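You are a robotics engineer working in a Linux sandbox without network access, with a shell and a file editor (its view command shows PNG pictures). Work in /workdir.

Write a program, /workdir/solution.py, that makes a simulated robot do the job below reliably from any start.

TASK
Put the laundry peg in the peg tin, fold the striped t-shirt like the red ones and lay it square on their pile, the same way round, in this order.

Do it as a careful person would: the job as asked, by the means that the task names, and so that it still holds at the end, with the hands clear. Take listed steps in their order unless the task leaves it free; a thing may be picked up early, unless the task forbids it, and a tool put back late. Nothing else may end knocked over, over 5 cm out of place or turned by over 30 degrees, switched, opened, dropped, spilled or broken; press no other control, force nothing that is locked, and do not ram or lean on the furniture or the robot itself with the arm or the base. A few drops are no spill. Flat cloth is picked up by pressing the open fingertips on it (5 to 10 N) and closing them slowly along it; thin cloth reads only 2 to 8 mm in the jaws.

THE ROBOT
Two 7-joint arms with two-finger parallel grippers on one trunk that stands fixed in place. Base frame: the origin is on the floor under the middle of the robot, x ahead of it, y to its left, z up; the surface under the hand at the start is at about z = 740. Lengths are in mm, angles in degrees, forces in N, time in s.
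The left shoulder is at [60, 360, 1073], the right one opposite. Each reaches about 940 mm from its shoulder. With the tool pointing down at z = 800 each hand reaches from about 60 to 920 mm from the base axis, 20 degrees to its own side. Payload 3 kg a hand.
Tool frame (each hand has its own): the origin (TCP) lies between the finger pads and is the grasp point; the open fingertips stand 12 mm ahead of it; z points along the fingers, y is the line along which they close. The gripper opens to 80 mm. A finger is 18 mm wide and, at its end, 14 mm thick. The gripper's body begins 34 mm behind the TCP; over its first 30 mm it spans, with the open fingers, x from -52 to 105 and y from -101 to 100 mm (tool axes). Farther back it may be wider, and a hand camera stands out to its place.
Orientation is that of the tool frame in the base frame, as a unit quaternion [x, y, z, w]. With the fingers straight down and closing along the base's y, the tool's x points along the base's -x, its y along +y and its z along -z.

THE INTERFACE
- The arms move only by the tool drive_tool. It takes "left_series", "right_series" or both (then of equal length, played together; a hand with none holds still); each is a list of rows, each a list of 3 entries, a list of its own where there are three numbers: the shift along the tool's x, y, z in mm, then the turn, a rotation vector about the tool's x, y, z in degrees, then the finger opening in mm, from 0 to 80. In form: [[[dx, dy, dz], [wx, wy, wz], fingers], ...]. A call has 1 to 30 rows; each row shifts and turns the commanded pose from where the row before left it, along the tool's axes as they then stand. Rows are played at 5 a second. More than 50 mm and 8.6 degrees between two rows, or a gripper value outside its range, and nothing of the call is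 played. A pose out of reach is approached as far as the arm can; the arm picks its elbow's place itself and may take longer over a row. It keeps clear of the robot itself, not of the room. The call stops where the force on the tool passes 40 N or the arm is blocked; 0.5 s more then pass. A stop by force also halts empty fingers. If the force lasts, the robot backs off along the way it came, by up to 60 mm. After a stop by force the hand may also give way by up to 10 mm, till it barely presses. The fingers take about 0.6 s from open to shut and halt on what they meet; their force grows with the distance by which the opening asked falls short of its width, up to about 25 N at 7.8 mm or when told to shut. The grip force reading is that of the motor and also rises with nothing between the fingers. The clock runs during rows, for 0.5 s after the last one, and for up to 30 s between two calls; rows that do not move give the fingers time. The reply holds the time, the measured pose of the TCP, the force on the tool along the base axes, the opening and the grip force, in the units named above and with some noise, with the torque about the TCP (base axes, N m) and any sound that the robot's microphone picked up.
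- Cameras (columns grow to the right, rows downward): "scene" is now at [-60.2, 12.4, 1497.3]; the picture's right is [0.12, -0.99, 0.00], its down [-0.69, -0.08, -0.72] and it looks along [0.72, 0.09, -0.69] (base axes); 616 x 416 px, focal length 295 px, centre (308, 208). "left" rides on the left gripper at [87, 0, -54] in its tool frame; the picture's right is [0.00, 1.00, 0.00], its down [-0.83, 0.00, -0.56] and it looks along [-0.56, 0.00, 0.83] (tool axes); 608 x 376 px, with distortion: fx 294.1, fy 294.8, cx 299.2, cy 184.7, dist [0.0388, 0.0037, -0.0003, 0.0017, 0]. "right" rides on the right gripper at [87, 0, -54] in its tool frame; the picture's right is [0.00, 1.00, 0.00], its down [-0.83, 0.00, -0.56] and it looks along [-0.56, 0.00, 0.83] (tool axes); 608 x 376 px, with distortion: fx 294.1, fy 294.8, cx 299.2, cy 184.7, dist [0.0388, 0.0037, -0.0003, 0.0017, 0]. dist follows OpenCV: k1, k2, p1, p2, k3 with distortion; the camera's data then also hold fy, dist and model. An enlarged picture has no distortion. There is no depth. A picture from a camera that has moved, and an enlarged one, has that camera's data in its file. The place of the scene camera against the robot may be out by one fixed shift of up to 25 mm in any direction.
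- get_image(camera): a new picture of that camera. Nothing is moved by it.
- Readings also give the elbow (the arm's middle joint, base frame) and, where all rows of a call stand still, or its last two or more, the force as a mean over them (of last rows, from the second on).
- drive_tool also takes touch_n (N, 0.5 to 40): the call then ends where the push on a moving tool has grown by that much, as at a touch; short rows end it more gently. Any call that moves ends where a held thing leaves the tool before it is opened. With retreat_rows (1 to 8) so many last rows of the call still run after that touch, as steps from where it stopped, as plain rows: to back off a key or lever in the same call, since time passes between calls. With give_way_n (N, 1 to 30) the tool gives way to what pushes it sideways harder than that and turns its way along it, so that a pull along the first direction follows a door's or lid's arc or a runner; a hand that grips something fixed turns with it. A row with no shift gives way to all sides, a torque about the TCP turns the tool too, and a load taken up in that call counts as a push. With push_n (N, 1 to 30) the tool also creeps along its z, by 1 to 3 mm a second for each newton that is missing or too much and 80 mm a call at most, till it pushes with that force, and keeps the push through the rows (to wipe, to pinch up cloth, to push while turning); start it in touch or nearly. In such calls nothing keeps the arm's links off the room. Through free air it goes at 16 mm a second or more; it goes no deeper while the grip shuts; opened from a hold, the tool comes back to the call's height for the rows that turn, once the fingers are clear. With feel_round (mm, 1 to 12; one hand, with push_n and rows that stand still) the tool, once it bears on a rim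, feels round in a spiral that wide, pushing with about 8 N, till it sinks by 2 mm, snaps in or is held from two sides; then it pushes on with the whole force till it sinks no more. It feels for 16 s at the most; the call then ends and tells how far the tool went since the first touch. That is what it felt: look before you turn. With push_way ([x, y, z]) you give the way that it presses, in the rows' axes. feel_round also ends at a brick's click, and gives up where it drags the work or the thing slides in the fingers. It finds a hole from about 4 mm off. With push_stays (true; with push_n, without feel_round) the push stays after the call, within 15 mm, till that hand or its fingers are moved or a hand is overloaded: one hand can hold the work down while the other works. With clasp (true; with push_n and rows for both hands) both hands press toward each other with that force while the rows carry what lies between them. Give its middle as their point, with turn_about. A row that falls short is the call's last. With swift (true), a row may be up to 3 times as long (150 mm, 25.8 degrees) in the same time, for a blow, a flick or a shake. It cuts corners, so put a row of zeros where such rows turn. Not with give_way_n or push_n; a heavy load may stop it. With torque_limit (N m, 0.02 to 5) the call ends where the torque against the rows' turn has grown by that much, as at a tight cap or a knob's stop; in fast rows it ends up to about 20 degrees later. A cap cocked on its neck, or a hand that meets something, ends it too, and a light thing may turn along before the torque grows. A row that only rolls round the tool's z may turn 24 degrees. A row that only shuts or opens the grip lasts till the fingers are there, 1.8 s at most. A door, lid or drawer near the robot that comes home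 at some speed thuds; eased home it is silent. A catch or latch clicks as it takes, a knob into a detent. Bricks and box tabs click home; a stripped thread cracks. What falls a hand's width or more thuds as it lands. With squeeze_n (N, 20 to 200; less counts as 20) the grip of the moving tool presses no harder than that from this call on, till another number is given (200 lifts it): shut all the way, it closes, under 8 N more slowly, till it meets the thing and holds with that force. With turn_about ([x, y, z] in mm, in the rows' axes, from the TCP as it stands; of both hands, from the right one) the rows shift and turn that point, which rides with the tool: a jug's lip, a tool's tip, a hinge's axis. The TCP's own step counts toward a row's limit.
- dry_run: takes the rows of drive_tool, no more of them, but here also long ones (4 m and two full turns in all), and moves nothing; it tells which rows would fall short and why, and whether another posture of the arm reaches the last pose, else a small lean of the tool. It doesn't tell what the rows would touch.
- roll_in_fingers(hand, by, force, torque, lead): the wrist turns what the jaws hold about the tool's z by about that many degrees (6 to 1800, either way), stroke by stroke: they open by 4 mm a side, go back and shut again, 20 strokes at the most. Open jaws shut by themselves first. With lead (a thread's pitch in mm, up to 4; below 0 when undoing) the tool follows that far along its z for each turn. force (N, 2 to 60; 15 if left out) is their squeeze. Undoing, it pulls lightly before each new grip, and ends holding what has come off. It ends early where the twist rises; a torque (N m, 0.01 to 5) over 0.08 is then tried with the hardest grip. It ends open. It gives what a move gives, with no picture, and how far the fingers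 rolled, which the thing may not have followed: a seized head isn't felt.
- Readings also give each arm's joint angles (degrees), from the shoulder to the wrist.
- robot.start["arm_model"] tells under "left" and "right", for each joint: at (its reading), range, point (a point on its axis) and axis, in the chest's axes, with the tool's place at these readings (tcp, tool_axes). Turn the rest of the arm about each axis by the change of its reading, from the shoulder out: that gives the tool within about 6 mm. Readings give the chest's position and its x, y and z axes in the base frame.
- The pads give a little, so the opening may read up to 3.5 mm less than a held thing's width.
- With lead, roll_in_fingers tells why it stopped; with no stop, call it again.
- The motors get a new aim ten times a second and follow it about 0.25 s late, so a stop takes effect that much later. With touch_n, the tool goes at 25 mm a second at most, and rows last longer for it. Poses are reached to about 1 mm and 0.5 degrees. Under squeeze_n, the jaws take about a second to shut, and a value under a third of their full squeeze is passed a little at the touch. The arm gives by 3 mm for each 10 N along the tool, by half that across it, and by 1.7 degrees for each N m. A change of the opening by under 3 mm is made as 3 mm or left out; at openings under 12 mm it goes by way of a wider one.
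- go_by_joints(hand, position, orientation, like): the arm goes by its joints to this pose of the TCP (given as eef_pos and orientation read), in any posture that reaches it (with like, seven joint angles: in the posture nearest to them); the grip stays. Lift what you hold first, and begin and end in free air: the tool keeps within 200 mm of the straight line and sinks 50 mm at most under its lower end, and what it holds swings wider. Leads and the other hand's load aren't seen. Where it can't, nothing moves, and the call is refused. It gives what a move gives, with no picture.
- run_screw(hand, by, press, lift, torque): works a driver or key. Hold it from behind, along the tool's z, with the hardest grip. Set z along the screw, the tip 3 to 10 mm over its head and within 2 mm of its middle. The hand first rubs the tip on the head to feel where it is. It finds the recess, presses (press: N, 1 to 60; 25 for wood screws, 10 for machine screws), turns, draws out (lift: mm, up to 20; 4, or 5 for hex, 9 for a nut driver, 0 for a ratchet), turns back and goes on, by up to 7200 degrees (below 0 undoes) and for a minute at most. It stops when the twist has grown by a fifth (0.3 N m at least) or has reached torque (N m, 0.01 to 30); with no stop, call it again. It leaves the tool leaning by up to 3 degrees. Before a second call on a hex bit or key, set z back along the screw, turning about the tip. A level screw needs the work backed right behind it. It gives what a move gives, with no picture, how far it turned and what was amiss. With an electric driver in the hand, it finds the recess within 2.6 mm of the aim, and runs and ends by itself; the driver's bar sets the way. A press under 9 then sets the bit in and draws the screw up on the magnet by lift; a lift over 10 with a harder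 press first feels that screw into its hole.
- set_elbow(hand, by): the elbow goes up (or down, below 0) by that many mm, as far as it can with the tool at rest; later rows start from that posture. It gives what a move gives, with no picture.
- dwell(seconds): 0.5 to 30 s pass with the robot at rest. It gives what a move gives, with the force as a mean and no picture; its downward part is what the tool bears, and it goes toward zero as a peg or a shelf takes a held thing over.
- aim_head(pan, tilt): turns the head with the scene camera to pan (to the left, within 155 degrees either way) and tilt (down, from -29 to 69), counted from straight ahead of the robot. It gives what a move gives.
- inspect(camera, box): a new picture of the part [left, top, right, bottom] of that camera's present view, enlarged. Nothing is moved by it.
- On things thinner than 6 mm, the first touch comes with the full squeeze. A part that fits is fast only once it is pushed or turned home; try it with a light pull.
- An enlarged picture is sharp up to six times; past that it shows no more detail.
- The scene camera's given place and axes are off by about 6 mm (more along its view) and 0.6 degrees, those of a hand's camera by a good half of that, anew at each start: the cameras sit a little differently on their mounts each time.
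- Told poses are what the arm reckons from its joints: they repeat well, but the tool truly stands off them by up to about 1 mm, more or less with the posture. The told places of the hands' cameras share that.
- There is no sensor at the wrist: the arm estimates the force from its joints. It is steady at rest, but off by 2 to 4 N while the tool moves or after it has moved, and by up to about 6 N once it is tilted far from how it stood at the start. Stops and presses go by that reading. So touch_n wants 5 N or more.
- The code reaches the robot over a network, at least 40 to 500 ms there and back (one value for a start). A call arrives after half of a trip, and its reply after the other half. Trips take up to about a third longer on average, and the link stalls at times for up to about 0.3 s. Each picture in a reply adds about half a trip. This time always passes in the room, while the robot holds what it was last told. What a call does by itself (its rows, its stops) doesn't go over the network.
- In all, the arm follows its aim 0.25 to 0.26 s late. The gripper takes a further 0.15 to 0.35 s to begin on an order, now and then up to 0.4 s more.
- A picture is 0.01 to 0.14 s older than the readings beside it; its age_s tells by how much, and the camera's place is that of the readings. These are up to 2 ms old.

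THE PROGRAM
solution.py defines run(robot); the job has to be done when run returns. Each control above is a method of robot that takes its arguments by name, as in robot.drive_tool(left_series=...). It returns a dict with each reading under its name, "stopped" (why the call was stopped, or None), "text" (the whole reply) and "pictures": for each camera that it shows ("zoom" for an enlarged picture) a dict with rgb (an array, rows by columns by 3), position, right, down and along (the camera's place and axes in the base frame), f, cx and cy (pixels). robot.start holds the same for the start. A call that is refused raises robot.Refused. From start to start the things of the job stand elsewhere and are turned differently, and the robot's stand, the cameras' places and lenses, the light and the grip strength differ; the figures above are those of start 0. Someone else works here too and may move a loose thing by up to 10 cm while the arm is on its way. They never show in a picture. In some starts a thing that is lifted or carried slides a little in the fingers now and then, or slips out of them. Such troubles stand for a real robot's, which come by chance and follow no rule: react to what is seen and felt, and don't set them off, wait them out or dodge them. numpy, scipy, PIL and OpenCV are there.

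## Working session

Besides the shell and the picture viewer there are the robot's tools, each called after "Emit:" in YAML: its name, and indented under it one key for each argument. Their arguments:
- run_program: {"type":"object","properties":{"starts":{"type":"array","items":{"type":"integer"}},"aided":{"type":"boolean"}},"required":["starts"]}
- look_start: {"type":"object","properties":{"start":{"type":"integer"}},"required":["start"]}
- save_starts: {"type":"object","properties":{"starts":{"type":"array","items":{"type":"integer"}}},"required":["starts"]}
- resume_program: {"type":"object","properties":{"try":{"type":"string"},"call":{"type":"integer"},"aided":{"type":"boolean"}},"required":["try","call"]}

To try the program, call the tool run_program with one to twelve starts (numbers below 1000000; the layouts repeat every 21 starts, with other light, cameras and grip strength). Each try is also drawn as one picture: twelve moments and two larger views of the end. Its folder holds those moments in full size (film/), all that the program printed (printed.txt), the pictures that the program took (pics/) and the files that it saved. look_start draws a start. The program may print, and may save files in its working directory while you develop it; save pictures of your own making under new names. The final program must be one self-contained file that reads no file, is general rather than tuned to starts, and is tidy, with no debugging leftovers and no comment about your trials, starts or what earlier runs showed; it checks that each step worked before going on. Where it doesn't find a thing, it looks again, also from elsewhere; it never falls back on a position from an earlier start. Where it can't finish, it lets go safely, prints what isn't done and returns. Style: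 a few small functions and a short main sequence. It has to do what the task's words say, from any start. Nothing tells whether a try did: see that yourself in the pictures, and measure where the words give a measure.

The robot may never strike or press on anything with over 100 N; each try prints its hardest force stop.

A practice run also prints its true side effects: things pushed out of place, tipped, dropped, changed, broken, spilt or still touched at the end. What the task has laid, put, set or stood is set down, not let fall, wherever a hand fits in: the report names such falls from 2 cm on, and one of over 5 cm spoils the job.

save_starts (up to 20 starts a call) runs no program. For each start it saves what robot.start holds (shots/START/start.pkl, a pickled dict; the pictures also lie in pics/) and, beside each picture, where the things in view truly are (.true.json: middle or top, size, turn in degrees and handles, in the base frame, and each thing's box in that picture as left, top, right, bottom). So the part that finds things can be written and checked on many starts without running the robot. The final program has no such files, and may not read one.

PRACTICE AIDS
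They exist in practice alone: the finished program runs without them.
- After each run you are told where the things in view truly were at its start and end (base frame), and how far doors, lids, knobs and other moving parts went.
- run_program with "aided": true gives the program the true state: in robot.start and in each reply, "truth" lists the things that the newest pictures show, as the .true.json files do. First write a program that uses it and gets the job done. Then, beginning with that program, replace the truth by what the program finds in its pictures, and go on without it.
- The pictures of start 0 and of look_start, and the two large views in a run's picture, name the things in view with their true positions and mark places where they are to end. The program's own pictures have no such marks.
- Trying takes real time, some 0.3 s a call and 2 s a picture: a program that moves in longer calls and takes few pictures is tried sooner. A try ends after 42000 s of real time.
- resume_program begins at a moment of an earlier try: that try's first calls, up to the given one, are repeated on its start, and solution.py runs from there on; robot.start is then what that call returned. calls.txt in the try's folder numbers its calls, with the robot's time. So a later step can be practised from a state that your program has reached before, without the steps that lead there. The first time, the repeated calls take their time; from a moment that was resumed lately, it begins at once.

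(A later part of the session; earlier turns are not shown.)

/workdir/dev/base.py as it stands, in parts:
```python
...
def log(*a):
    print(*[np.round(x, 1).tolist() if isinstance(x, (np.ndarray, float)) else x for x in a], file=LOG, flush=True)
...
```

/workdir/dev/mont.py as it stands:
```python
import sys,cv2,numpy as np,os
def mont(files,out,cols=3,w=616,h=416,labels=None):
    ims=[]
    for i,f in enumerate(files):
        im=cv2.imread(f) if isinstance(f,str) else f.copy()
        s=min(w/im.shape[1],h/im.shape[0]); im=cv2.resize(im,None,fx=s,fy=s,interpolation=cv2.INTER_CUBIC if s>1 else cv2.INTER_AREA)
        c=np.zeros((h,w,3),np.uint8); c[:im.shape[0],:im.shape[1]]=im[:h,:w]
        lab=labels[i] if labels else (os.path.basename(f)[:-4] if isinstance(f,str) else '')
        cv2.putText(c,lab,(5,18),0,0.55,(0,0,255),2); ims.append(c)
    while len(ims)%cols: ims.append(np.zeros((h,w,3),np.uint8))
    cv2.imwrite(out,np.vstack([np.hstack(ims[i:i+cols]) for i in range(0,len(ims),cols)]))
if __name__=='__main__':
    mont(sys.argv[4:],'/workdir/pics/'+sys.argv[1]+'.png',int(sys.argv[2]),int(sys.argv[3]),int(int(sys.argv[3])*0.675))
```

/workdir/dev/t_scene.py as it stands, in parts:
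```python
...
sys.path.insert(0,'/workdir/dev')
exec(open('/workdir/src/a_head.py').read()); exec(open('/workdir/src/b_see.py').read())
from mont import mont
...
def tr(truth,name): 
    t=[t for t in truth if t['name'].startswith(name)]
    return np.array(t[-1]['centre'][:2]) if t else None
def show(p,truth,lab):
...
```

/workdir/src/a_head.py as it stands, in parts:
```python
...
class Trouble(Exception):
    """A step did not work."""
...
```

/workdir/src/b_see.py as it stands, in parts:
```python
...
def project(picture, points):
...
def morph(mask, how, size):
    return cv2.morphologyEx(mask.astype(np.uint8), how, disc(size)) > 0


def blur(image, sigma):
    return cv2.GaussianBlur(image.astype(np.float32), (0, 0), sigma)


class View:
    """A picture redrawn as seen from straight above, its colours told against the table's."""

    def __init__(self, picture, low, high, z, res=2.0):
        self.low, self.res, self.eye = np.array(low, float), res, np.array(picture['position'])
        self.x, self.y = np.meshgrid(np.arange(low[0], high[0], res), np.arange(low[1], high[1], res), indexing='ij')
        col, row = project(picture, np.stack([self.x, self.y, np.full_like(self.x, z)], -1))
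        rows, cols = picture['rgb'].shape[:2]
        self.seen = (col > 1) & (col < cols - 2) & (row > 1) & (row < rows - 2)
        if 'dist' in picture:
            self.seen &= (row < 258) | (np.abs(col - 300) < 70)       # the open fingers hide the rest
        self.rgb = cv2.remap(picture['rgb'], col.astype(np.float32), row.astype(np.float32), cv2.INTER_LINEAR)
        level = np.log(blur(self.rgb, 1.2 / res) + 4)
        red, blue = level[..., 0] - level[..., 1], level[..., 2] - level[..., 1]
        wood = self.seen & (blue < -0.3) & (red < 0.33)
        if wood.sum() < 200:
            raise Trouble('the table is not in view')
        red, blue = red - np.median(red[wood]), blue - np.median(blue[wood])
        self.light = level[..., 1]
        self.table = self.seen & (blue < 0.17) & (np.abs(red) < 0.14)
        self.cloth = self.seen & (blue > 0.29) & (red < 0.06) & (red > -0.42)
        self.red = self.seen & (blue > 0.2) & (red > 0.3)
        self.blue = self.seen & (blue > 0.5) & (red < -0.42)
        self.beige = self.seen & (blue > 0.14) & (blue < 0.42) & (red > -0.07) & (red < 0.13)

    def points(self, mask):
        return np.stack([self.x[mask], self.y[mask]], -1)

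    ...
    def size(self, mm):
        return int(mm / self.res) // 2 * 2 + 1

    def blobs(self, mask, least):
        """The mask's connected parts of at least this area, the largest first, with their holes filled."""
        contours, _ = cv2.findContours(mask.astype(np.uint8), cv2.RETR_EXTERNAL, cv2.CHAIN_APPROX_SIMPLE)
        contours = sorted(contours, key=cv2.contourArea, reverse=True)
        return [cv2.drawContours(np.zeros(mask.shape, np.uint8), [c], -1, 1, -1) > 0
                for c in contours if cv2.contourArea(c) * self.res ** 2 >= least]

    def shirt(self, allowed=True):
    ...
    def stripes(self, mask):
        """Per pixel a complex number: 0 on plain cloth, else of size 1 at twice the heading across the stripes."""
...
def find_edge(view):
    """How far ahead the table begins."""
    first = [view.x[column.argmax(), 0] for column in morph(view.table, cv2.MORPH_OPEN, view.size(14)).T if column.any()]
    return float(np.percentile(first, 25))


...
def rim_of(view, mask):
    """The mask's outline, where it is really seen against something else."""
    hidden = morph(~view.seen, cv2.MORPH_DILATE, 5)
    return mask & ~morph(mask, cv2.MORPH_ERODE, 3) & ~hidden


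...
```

View /workdir/pics/a.png

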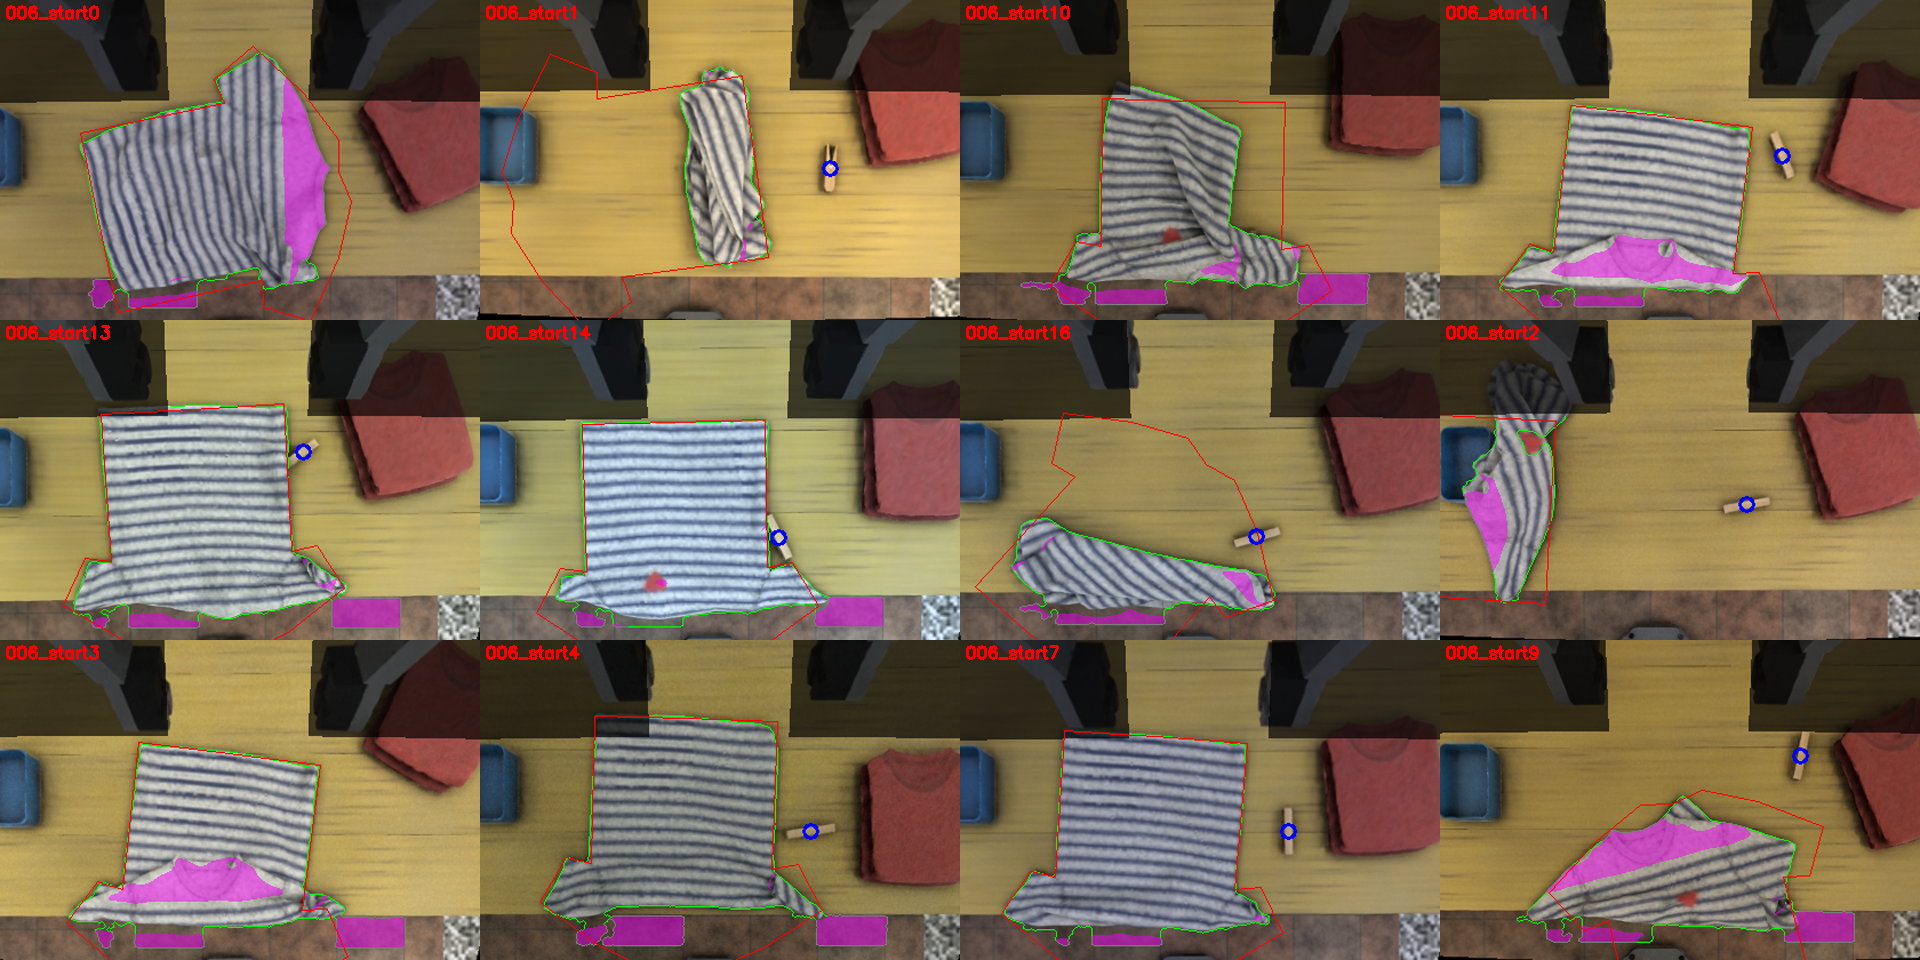

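```bash
cd /workdir && sed -i 's/if t else None$/if t else np.zeros(2)/' dev/t_scene.py && python3 dev/t_scene.py
```

```text
005_start12 (416, 616, 3) 523 edge 502.5 heap [18. 20.] ('peg', [17.0, 14.0], (90, 20)) ('tin', [768.0, 170.0], (155, 85)) ('pile', [855.0, -600.0], (255, 207))
005_start16 (416, 616, 3) 469 edge 455.0 heap [-35.   1.] ('peg', [-31.0, -3.0], (78, 23)) ('tin', [709.0, 343.0], (144, 88)) ('pile', [750.0, -356.0], (242, 196))
005_start18 (416, 616, 3) 529 edge 440.0 heap [13.  4.] ('peg', None, None) ('tin', [822.0, -244.0], (147, 95)) ('pile', None, None)
005_start5 (416, 616, 3) 553 edge 535.0 heap [-4.  6.] ('peg', [-6.0, 3.0], (76, 14)) ('tin', [798.0, 198.0], (150, 85)) ('pile', [780.0, -537.0], (245, 200))
005_start6 (416, 616, 3) 449 edge 510.0 heap [ 151. -704.] ('peg', None, None) ('tin', [770.0, 395.0], (145, 90)) ('pile', [721.0, -349.0], (245, 181))
005_start8 (416, 616, 3) 499 edge 475.0 heap [-18.  19.] ('peg', [-22.0, 18.0], (86, 19)) ('tin', [730.0, 165.0], (150, 85)) ('pile', [764.0, -590.0], (234, 215))
0 (416, 616, 3) 295 edge 465.0 heap [ -13. -791.] ('peg', [-10.0, 0.0], (82, 15)) ('tin', [-18.0, 1.0], (145, 87)) ('pile', [2.0, -4.0], (242, 204))
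    [6.8, 43.9] [('laundry', [622.0, -131.0]), ('peg tin', [740.0, 400.0]), ('striped', [801.0, 102.0]), ('folded', [760.0, -341.0])]
1 (416, 616, 3) 245 edge 470.0 heap [263. 478.] ('peg', [-236.0, 764.0], (115, 27)) ('tin', [-11.0, 15.0], (132, 75)) ('pile', [-10.0, 0.0], (237, 195))
    [3.7, 44.9] [('laundry', [690.0, -282.0]), ('peg tin', [740.0, 250.0]), ('striped', [721.0, -50.0]), ('folded', [834.0, -426.0])]
2 (416, 616, 3) 239 edge 485.0 heap [-0. 10.] ('peg', [-4.0, 4.0], (80, 25)) ('tin', [6.0, 4.0], (137, 77)) ('pile', [1.0, -11.0], (242, 199))
    [13.3, 35.4] [('laundry', [671.0, -228.0]), ('peg tin', [740.0, 250.0]), ('striped', [708.0, -57.0]), ('folded', [771.0, -413.0])]
3 (416, 616, 3) 258 edge 475.0 heap [216. 397.] ('peg', [-3.0, -6.0], (80, 18)) ('tin', [-4.0, -4.0], (138, 82)) ('pile', [877.0, -390.0], (242, 187))
    [10.2, 44.7] [('laundry', [604.0, -82.0]), ('peg tin', [740.0, 350.0]), ('striped', [737.0, 79.0]), ('folded', [0.0, 0.0])]
4 (416, 616, 3) 289 edge 465.0 heap [312. 329.] ('peg', [-210.0, -239.0], (80, 25)) ('tin', [-15.0, -15.0], (145, 85)) ('pile', [-26.0, -19.0], (241, 191))
    [5.6, 44.3] [('laundry', [663.0, -196.0]), ('peg tin', [740.0, 350.0]), ('striped', [689.0, 44.0]), ('folded', [686.0, -371.0])]
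5 (416, 616, 3) 292 edge 532.5 heap [205. 468.] ('peg', [-6.0, 4.0], (78, 17)) ('tin', [8.0, -1.0], (145, 82)) ('pile', [-8.0, -9.0], (235, 197))
    [0.4, 42.7] [('laundry', [833.0, -294.0]), ('peg tin', [790.0, 200.0]), ('striped', [782.0, -70.0]), ('folded', [788.0, -527.0])]
6 (416, 616, 3) 238 edge 507.5 heap [  75. -717.] ('peg', [232.0, -290.0], (64, 17)) ('tin', [-21.0, -4.0], (142, 88)) ('pile', [-31.0, 8.0], (240, 179))
    [4.6, 43.8] [('laundry', [717.0, -52.0]), ('peg tin', [790.0, 400.0]), ('striped', [731.0, 33.0]), ('folded', [752.0, -356.0])]
7 (416, 616, 3) 254 edge 482.5 heap [  58. -721.] ('peg', [-2.0, 10.0], (85, 15)) ('tin', [9.0, 20.0], (148, 90)) ('pile', [2.0, -4.0], (248, 194))
    [0.8, 43.6] [('laundry', [664.0, -202.0]), ('peg tin', [740.0, 350.0]), ('striped', [735.0, 8.0]), ('folded', [741.0, -352.0])]
8 (416, 616, 3) 264 edge 472.5 heap [ 248. -420.] ('peg', [-18.0, 16.0], (78, 19)) ('tin', [-9.0, 15.0], (142, 80)) ('pile', [766.0, -592.0], (230, 212))
    [-1.2, 43.3] [('laundry', [830.0, -319.0]), ('peg tin', [740.0, 150.0]), ('striped', [753.0, -155.0]), ('folded', [0.0, 0.0])]
9 (416, 616, 3) 302 edge 462.5 heap [234. 492.] ('peg', [-342.0, 777.0], (112, 25)) ('tin', [-20.0, 8.0], (140, 80)) ('pile', [736.0, -487.0], (234, 207))
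    [0.7, 43.7] [('laundry', [794.0, -301.0]), ('peg tin', [740.0, 250.0]), ('striped', [702.0, -75.0]), ('folded', [0.0, 0.0])]
10 (416, 616, 3) 291 edge 482.5 heap [ 146. -472.] ('peg', [-3.0, -3.0], (78, 15)) ('tin', [-8.0, -5.0], (110, 85)) ('pile', None, None)
    [4.2, 44.2] [('laundry', [578.0, -136.0]), ('peg tin', [740.0, 300.0]), ('striped', [762.0, -1.0]), ('folded', [0.0, 0.0])]
11 (416, 616, 3) 259 edge 477.5 heap [ 107. -723.] ('peg', [-5.0, 4.0], (82, 19)) ('tin', [-4.0, 4.0], (137, 82)) ('pile', [754.0, -391.0], (245, 183))
    [8.8, 45.1] [('laundry', [726.0, -218.0]), ('peg tin', [740.0, 350.0]), ('striped', [686.0, 9.0]), ('folded', [0.0, 0.0])]
12 (416, 616, 3) 277 edge 502.5 heap [278. 421.] ('peg', [21.0, 14.0], (84, 17)) ('tin', [769.0, 171.0], (148, 78)) ('pile', [850.0, -599.0], (240, 205))
    [-7.9, 44.4] [('laundry', [746.0, -308.0]), ('peg tin', [0.0, 0.0]), ('striped', [686.0, -159.0]), ('folded', [0.0, 0.0])]
13 (416, 616, 3) 257 edge 487.5 heap [205. 413.] ('peg', [-1.0, 20.0], (71, 18)) ('tin', [15.0, 18.0], (145, 85)) ('pile', [1.0, -2.0], (239, 193))
    [5.9, 42.6] [('laundry', [761.0, -152.0]), ('peg tin', [740.0, 350.0]), ('striped', [767.0, 52.0]), ('folded', [812.0, -320.0])]
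14 (416, 616, 3) 274 edge 470.0 heap [ 247. -328.] ('peg', [-164.0, 579.0], (108, 35)) ('tin', [-5.0, 9.0], (145, 88)) ('pile', [751.0, -380.0], (246, 190))
    [8.5, 45.1] [('laundry', [621.0, -143.0]), ('peg tin', [740.0, 350.0]), ('striped', [722.0, 32.0]), ('folded', [0.0, 0.0])]
15 (416, 616, 3) 254 edge 480.0 heap [270. 553.] ('peg', [-10.0, 15.0], (81, 18)) ('tin', [1.0, 12.0], (132, 80)) ('pile', [-1.0, 1.0], (238, 196))
    [4.4, 44.0] [('laundry', [836.0, -242.0]), ('peg tin', [740.0, 300.0]), ('striped', [737.0, -70.0]), ('folded', [797.0, -430.0])]
16 (416, 616, 3) 248 edge 460.0 heap [264. 463.] ('peg', [-166.0, 687.0], (105, 20)) ('tin', [-26.0, -9.0], (138, 82)) ('pile', [-19.0, -15.0], (237, 195))
    [22.2, 37.4] [('laundry', [616.0, -137.0]), ('peg tin', [740.0, 350.0]), ('striped', [692.0, 27.0]), ('folded', [775.0, -344.0])]
17 (416, 616, 3) 236 edge 480.0 heap [-9.  8.] ('peg', [-11.0, 6.0], (83, 18)) ('tin', [1.0, 4.0], (142, 82)) ('pile', [-10.0, 1.0], (242, 179))
    [-1.0, 42.7] [('laundry', [765.0, -309.0]), ('peg tin', [740.0, 250.0]), ('striped', [777.0, -111.0]), ('folded', [782.0, -493.0])]
18 (416, 616, 3) 280 edge 440.0 heap [ 139. -141.] ('peg', None, None) ('tin', [15.0, -5.0], (140, 90)) ('pile', None, None)
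    [-25.0, 45.3] [('laundry', [371.0, -471.0]), ('peg tin', [806.0, -240.0]), ('striped', [599.0, -465.0]), ('folded', [435.0, -753.0])]
19 (416, 616, 3) 305 edge 492.5 heap [  65. -790.] ('peg', [3.0, 1.0], (85, 16)) ('tin', [16.0, 0.0], (138, 85)) ('pile', [3.0, -4.0], (243, 186))
    [14.9, 43.8] [('laundry', [657.0, -74.0]), ('peg tin', [740.0, 400.0]), ('striped', [781.0, 111.0]), ('folded', [711.0, -266.0])]
20 (416, 616, 3) 265 edge 472.5 heap [ 195. -409.] ('peg', [-13.0, -3.0], (79, 14)) ('tin', [-9.0, -5.0], (138, 80)) ('pile', [-12.0, -8.0], (247, 181))
    [4.0, 44.9] [('laundry', [577.0, -176.0]), ('peg tin', [740.0, 250.0]), ('striped', [798.0, -118.0]), ('folded', [724.0, -475.0])]
```

View /workdir/pics/a.png

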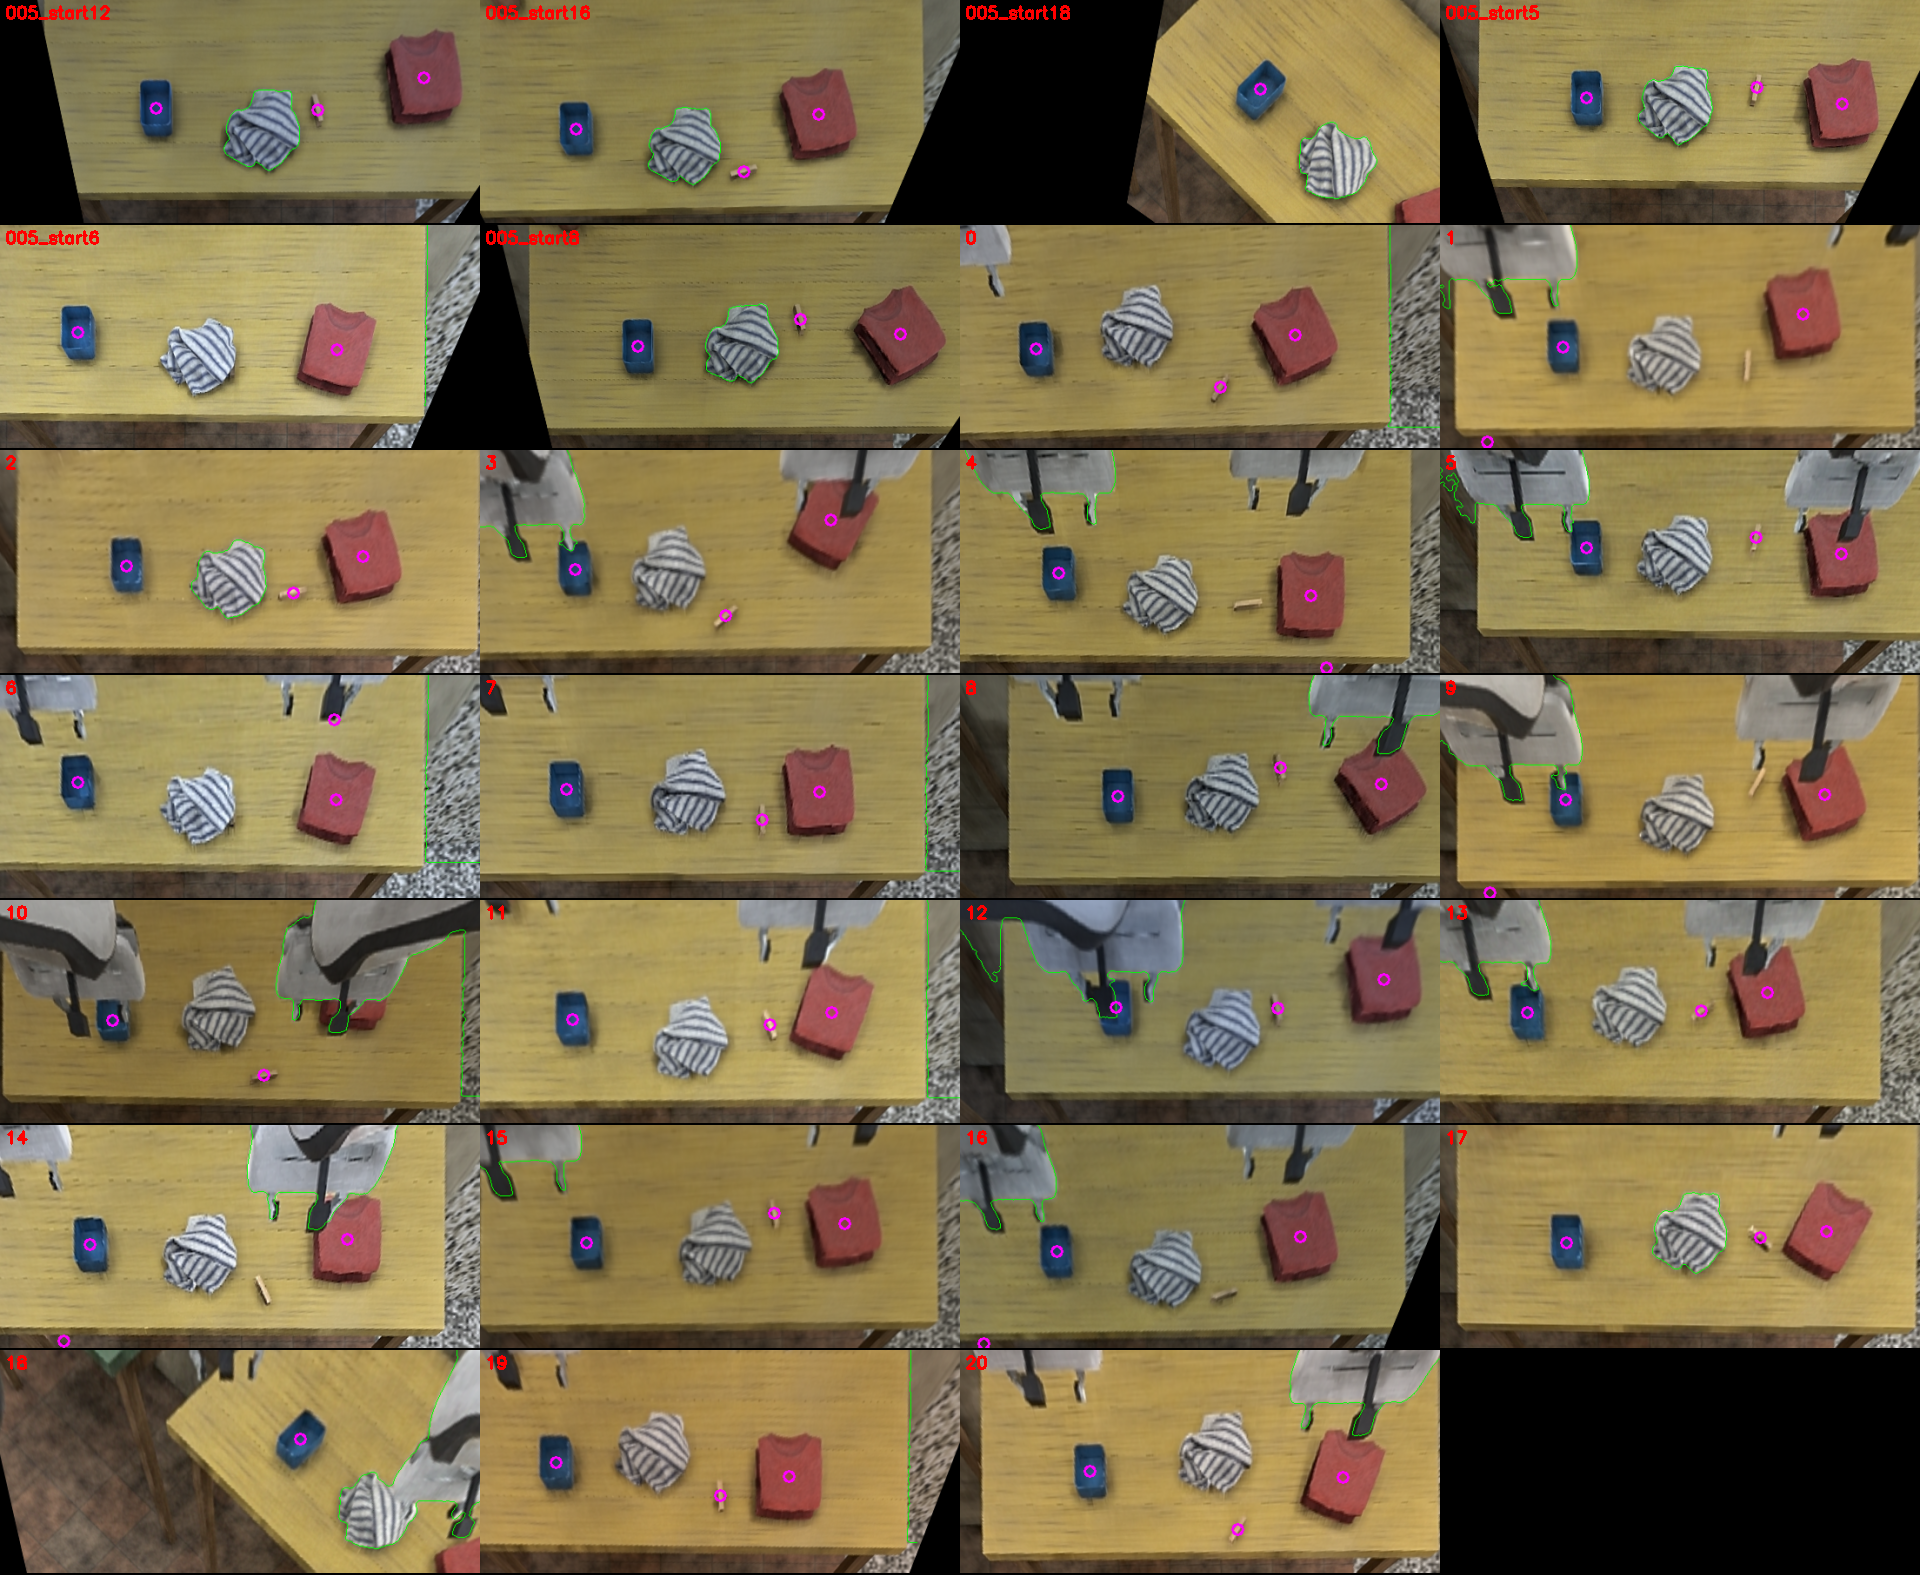

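```bash
cd /workdir && python3 - <<'EOF'
s=open('src/b_see.py').read()
s=s.replace('''    """A picture redrawn as seen from straight above, its colours told against the table's."""

    def __init__(self, picture, low, high, z, res=2.0):
        self.low, self.res, self.eye = np.array(low, float), res, np.array(picture['position'])
        self.x, self.y = np.meshgrid(np.arange(low[0], high[0], res), np.arange(low[1], high[1], res), indexing='ij')
        col, row = project(picture, np.stack([self.x, self.y, np.full_like(self.x, z)], -1))
''','''    """A picture redrawn on a level plane (or on an upright one, with x as the height), and its colours."""

    def __init__(self, picture, low, high, level, res=2.0, upright=False):
        self.low, self.res = np.array(low, float), res
        self.x, self.y = np.meshgrid(np.arange(low[0], high[0], res), np.arange(low[1], high[1], res), indexing='ij')
        plane = [self.x, self.y, np.full_like(self.x, level)]
        col, row = project(picture, np.stack(plane[::-1] if upright else plane, -1))
''')
s=s.replace('''        level = np.log(blur(self.rgb, 1.2 / res) + 4)
        red, blue = level[..., 0] - level[..., 1], level[..., 2] - level[..., 1]
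''','''        bright = np.log(blur(self.rgb, 1.2 / res) + 4)
        red, blue = bright[..., 0] - bright[..., 1], bright[..., 2] - bright[..., 1]
''')
s=s.replace('''        self.light = level[..., 1]
        self.table = self.seen & (blue < 0.17) & (np.abs(red) < 0.14)
        self.cloth = self.seen & (blue > 0.29) & (red < 0.06) & (red > -0.42)
        self.red = self.seen & (blue > 0.2) & (red > 0.3)
        self.blue = self.seen & (blue > 0.5) & (red < -0.42)
        self.beige = self.seen & (blue > 0.14) & (blue < 0.42) & (red > -0.07) & (red < 0.13)
''','''        self.light = bright[..., 1]
        self.table = self.seen & (blue < 0.12) & (np.abs(red) < 0.12)
        self.top = self.seen if upright else self.seen & self.hull(morph(self.table, cv2.MORPH_OPEN, self.size(24)))
        self.cloth = self.top & (blue > 0.29) & (red < 0.06) & (red > -0.42)
        self.red = self.top & (blue > 0.2) & (red > 0.3)
        self.blue = self.top & (blue > 0.5) & (red < -0.42)
        self.beige = self.top & (blue > 0.14) & (blue < 0.42) & (red > -0.07) & (red < 0.13)

    def hull(self, mask):
        corners = [cv2.findNonZero(blob.astype(np.uint8)) for blob in self.blobs(mask, 6000)]
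        if not corners:
            raise Trouble('the table is not in view')
        return cv2.fillConvexPoly(np.zeros(mask.shape, np.uint8), cv2.convexHull(np.vstack(corners)), 1) > 0
''')
s=s.replace("first = [view.x[column.argmax(), 0] for column in morph(view.table, cv2.MORPH_OPEN, view.size(14)).T if column.any()]\n    return float(np.percentile(first, 25))",
"return float(np.percentile([view.x[column.argmax(), 0] for column in view.top.T if column.any()], 30))")
s=s.replace("hidden = morph(~view.seen, cv2.MORPH_DILATE, 5)","hidden = morph(~view.top, cv2.MORPH_DILATE, 5)")
open('src/b_see.py','w').write(s)
EOF
cat > dev/t_hang.py <<'EOF'
import sys,glob,pickle,time,json
sys.path.insert(0,'/workdir/dev')
exec(open('/workdir/src/a_head.py').read()); exec(open('/workdir/src/b_see.py').read())
from mont import mont
ims=[];labs=[]
for name in ('diag','taut'):
  for f in sorted(glob.glob(f'/workdir/runs/006_*/{name}.pkl')):
    p,t,r=pickle.load(open(f,'rb')); L,R=np.array(r['left_eef_pos']),np.array(r['right_eef_pos'])
    try:
        v=View(p,(700,R[1]-110),(min(L[2],R[2])-15,L[1]+110),L[0],2.5,True); m=v.shirt()
    except Trouble as e: print(f,e); continue
    st=v.stripes(m); mid=(L[1]+R[1])/2; half=(L[1]-R[1])/2
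    P=v.points(m); low=P[P[:,0]<P[:,0].min()+50]
    plain=morph(m&(np.abs(st)<0.5),cv2.MORPH_OPEN,3)
    own=np.array(t['own_corners']); held=[int(np.argmin(np.linalg.norm(own-h,axis=1))) for h in (L,R)]
    z=st[m].mean()
    print(name,f.split('/')[3],held,'D',round(2*half),'across',np.round(z,2),'depth',round(L[2]-P[:,0].min()),round(L[2]-own[:,2].min()),'low',round((low[:,1].mean()-mid)/half,2),'plain',plain.sum(),plain.any() and round((v.y[plain].mean()-mid)/half,2))
    im=v.rgb[:,:,::-1].copy(); im[rim_of(v,m)]=(0,255,0); im[plain]=im[plain]//2+np.array([120,0,120],np.uint8)
    ims.append(im[::-1,::-1]);labs.append(f.split('/')[3][4:]+str(held))
mont(ims,'/workdir/pics/a.png',6,320,230,labs)
EOF
python3 dev/t_hang.py
```

```text
diag 006_start0 [1, 3] D 414 across (0.03-0.48j) depth 262 232 low 0.29 plain 5370 -0.07
diag 006_start1 [0, 0] D 568 across (-0.03-0.23j) depth 332 282 low -0.92 plain 11232 0.28
diag 006_start10 [1, 3] D 401 across (0.12-0.58j) depth 262 244 low 0.14 plain 4172 -0.15
diag 006_start11 [3, 1] D 336 across (-0.01+0.15j) depth 205 195 low -0.38 plain 5299 0.26
diag 006_start13 [0, 2] D 476 across (0.11-0.15j) depth 308 319 low 0.22 plain 7622 -0.19
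diag 006_start14 [2, 3] D 451 across (0.64-0.05j) depth 357 329 low 0.05 plain 6411 -0.09
diag 006_start16 [1, 3] D 407 across (0.06-0.32j) depth 263 212 low 0.26 plain 6272 -0.05
diag 006_start2 [3, 1] D 453 across (0.41+0.45j) depth 258 235 low -0.13 plain 4565 0.23
diag 006_start3 [3, 1] D 340 across (-0.02+0.26j) depth 238 192 low -0.42 plain 4669 0.38
diag 006_start4 [0, 2] D 443 across (0.1-0.05j) depth 328 312 low 0.2 plain 8609 -0.07
diag 006_start7 [0, 2] D 458 across (0.1-0.1j) depth 295 309 low 0.24 plain 7611 -0.13
diag 006_start9 [3, 1] D 444 across (0.35+0.43j) depth 242 231 low -0.2 plain 4693 0.14
taut 006_start0 [0, 3] D 392 across (-0.61-0.05j) depth 378 382 low -0.17 plain 5583 -0.15
taut 006_start1 [1, 1] D 95 across (-0.33-0.09j) depth 412 371 low -0.4 plain 5110 0.33
taut 006_start10 [2, 3] D 364 across (0.47+0.1j) depth 313 332 low 0.27 plain 6173 -0.06
taut 006_start11 [3, 2] D 462 across (0.68+0.15j) depth 332 319 low -0.02 plain 6501 -0.05
taut 006_start13 [3, 2] D 485 across (0.6+0.06j) depth 355 345 low 0.12 plain 9101 -0.17
taut 006_start14 [2, 3] D 481 across (0.6+0.01j) depth 325 305 low 0.05 plain 8331 -0.1
taut 006_start16 [2, 3] D 364 across (0.33-0.18j) depth 165 116 low 0.04 plain 6879 -0.26
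taut 006_start2 [3, 3] D 571 across (0.03-0.27j) depth 487 488 low 0.95 plain 14223 -0.09
taut 006_start3 [3, 2] D 435 across (0.66+0.25j) depth 346 319 low 0.12 plain 6073 0.01
taut 006_start4 [3, 2] D 423 across (0.56+0.02j) depth 378 349 low 0.02 plain 8675 -0.13
taut 006_start7 [3, 2] D 477 across (0.6+0.04j) depth 327 326 low 0.14 plain 8772 -0.15
taut 006_start9 [3, 1] D 460 across (0.26+0.34j) depth 224 206 low -0.21 plain 7021 0.2
```

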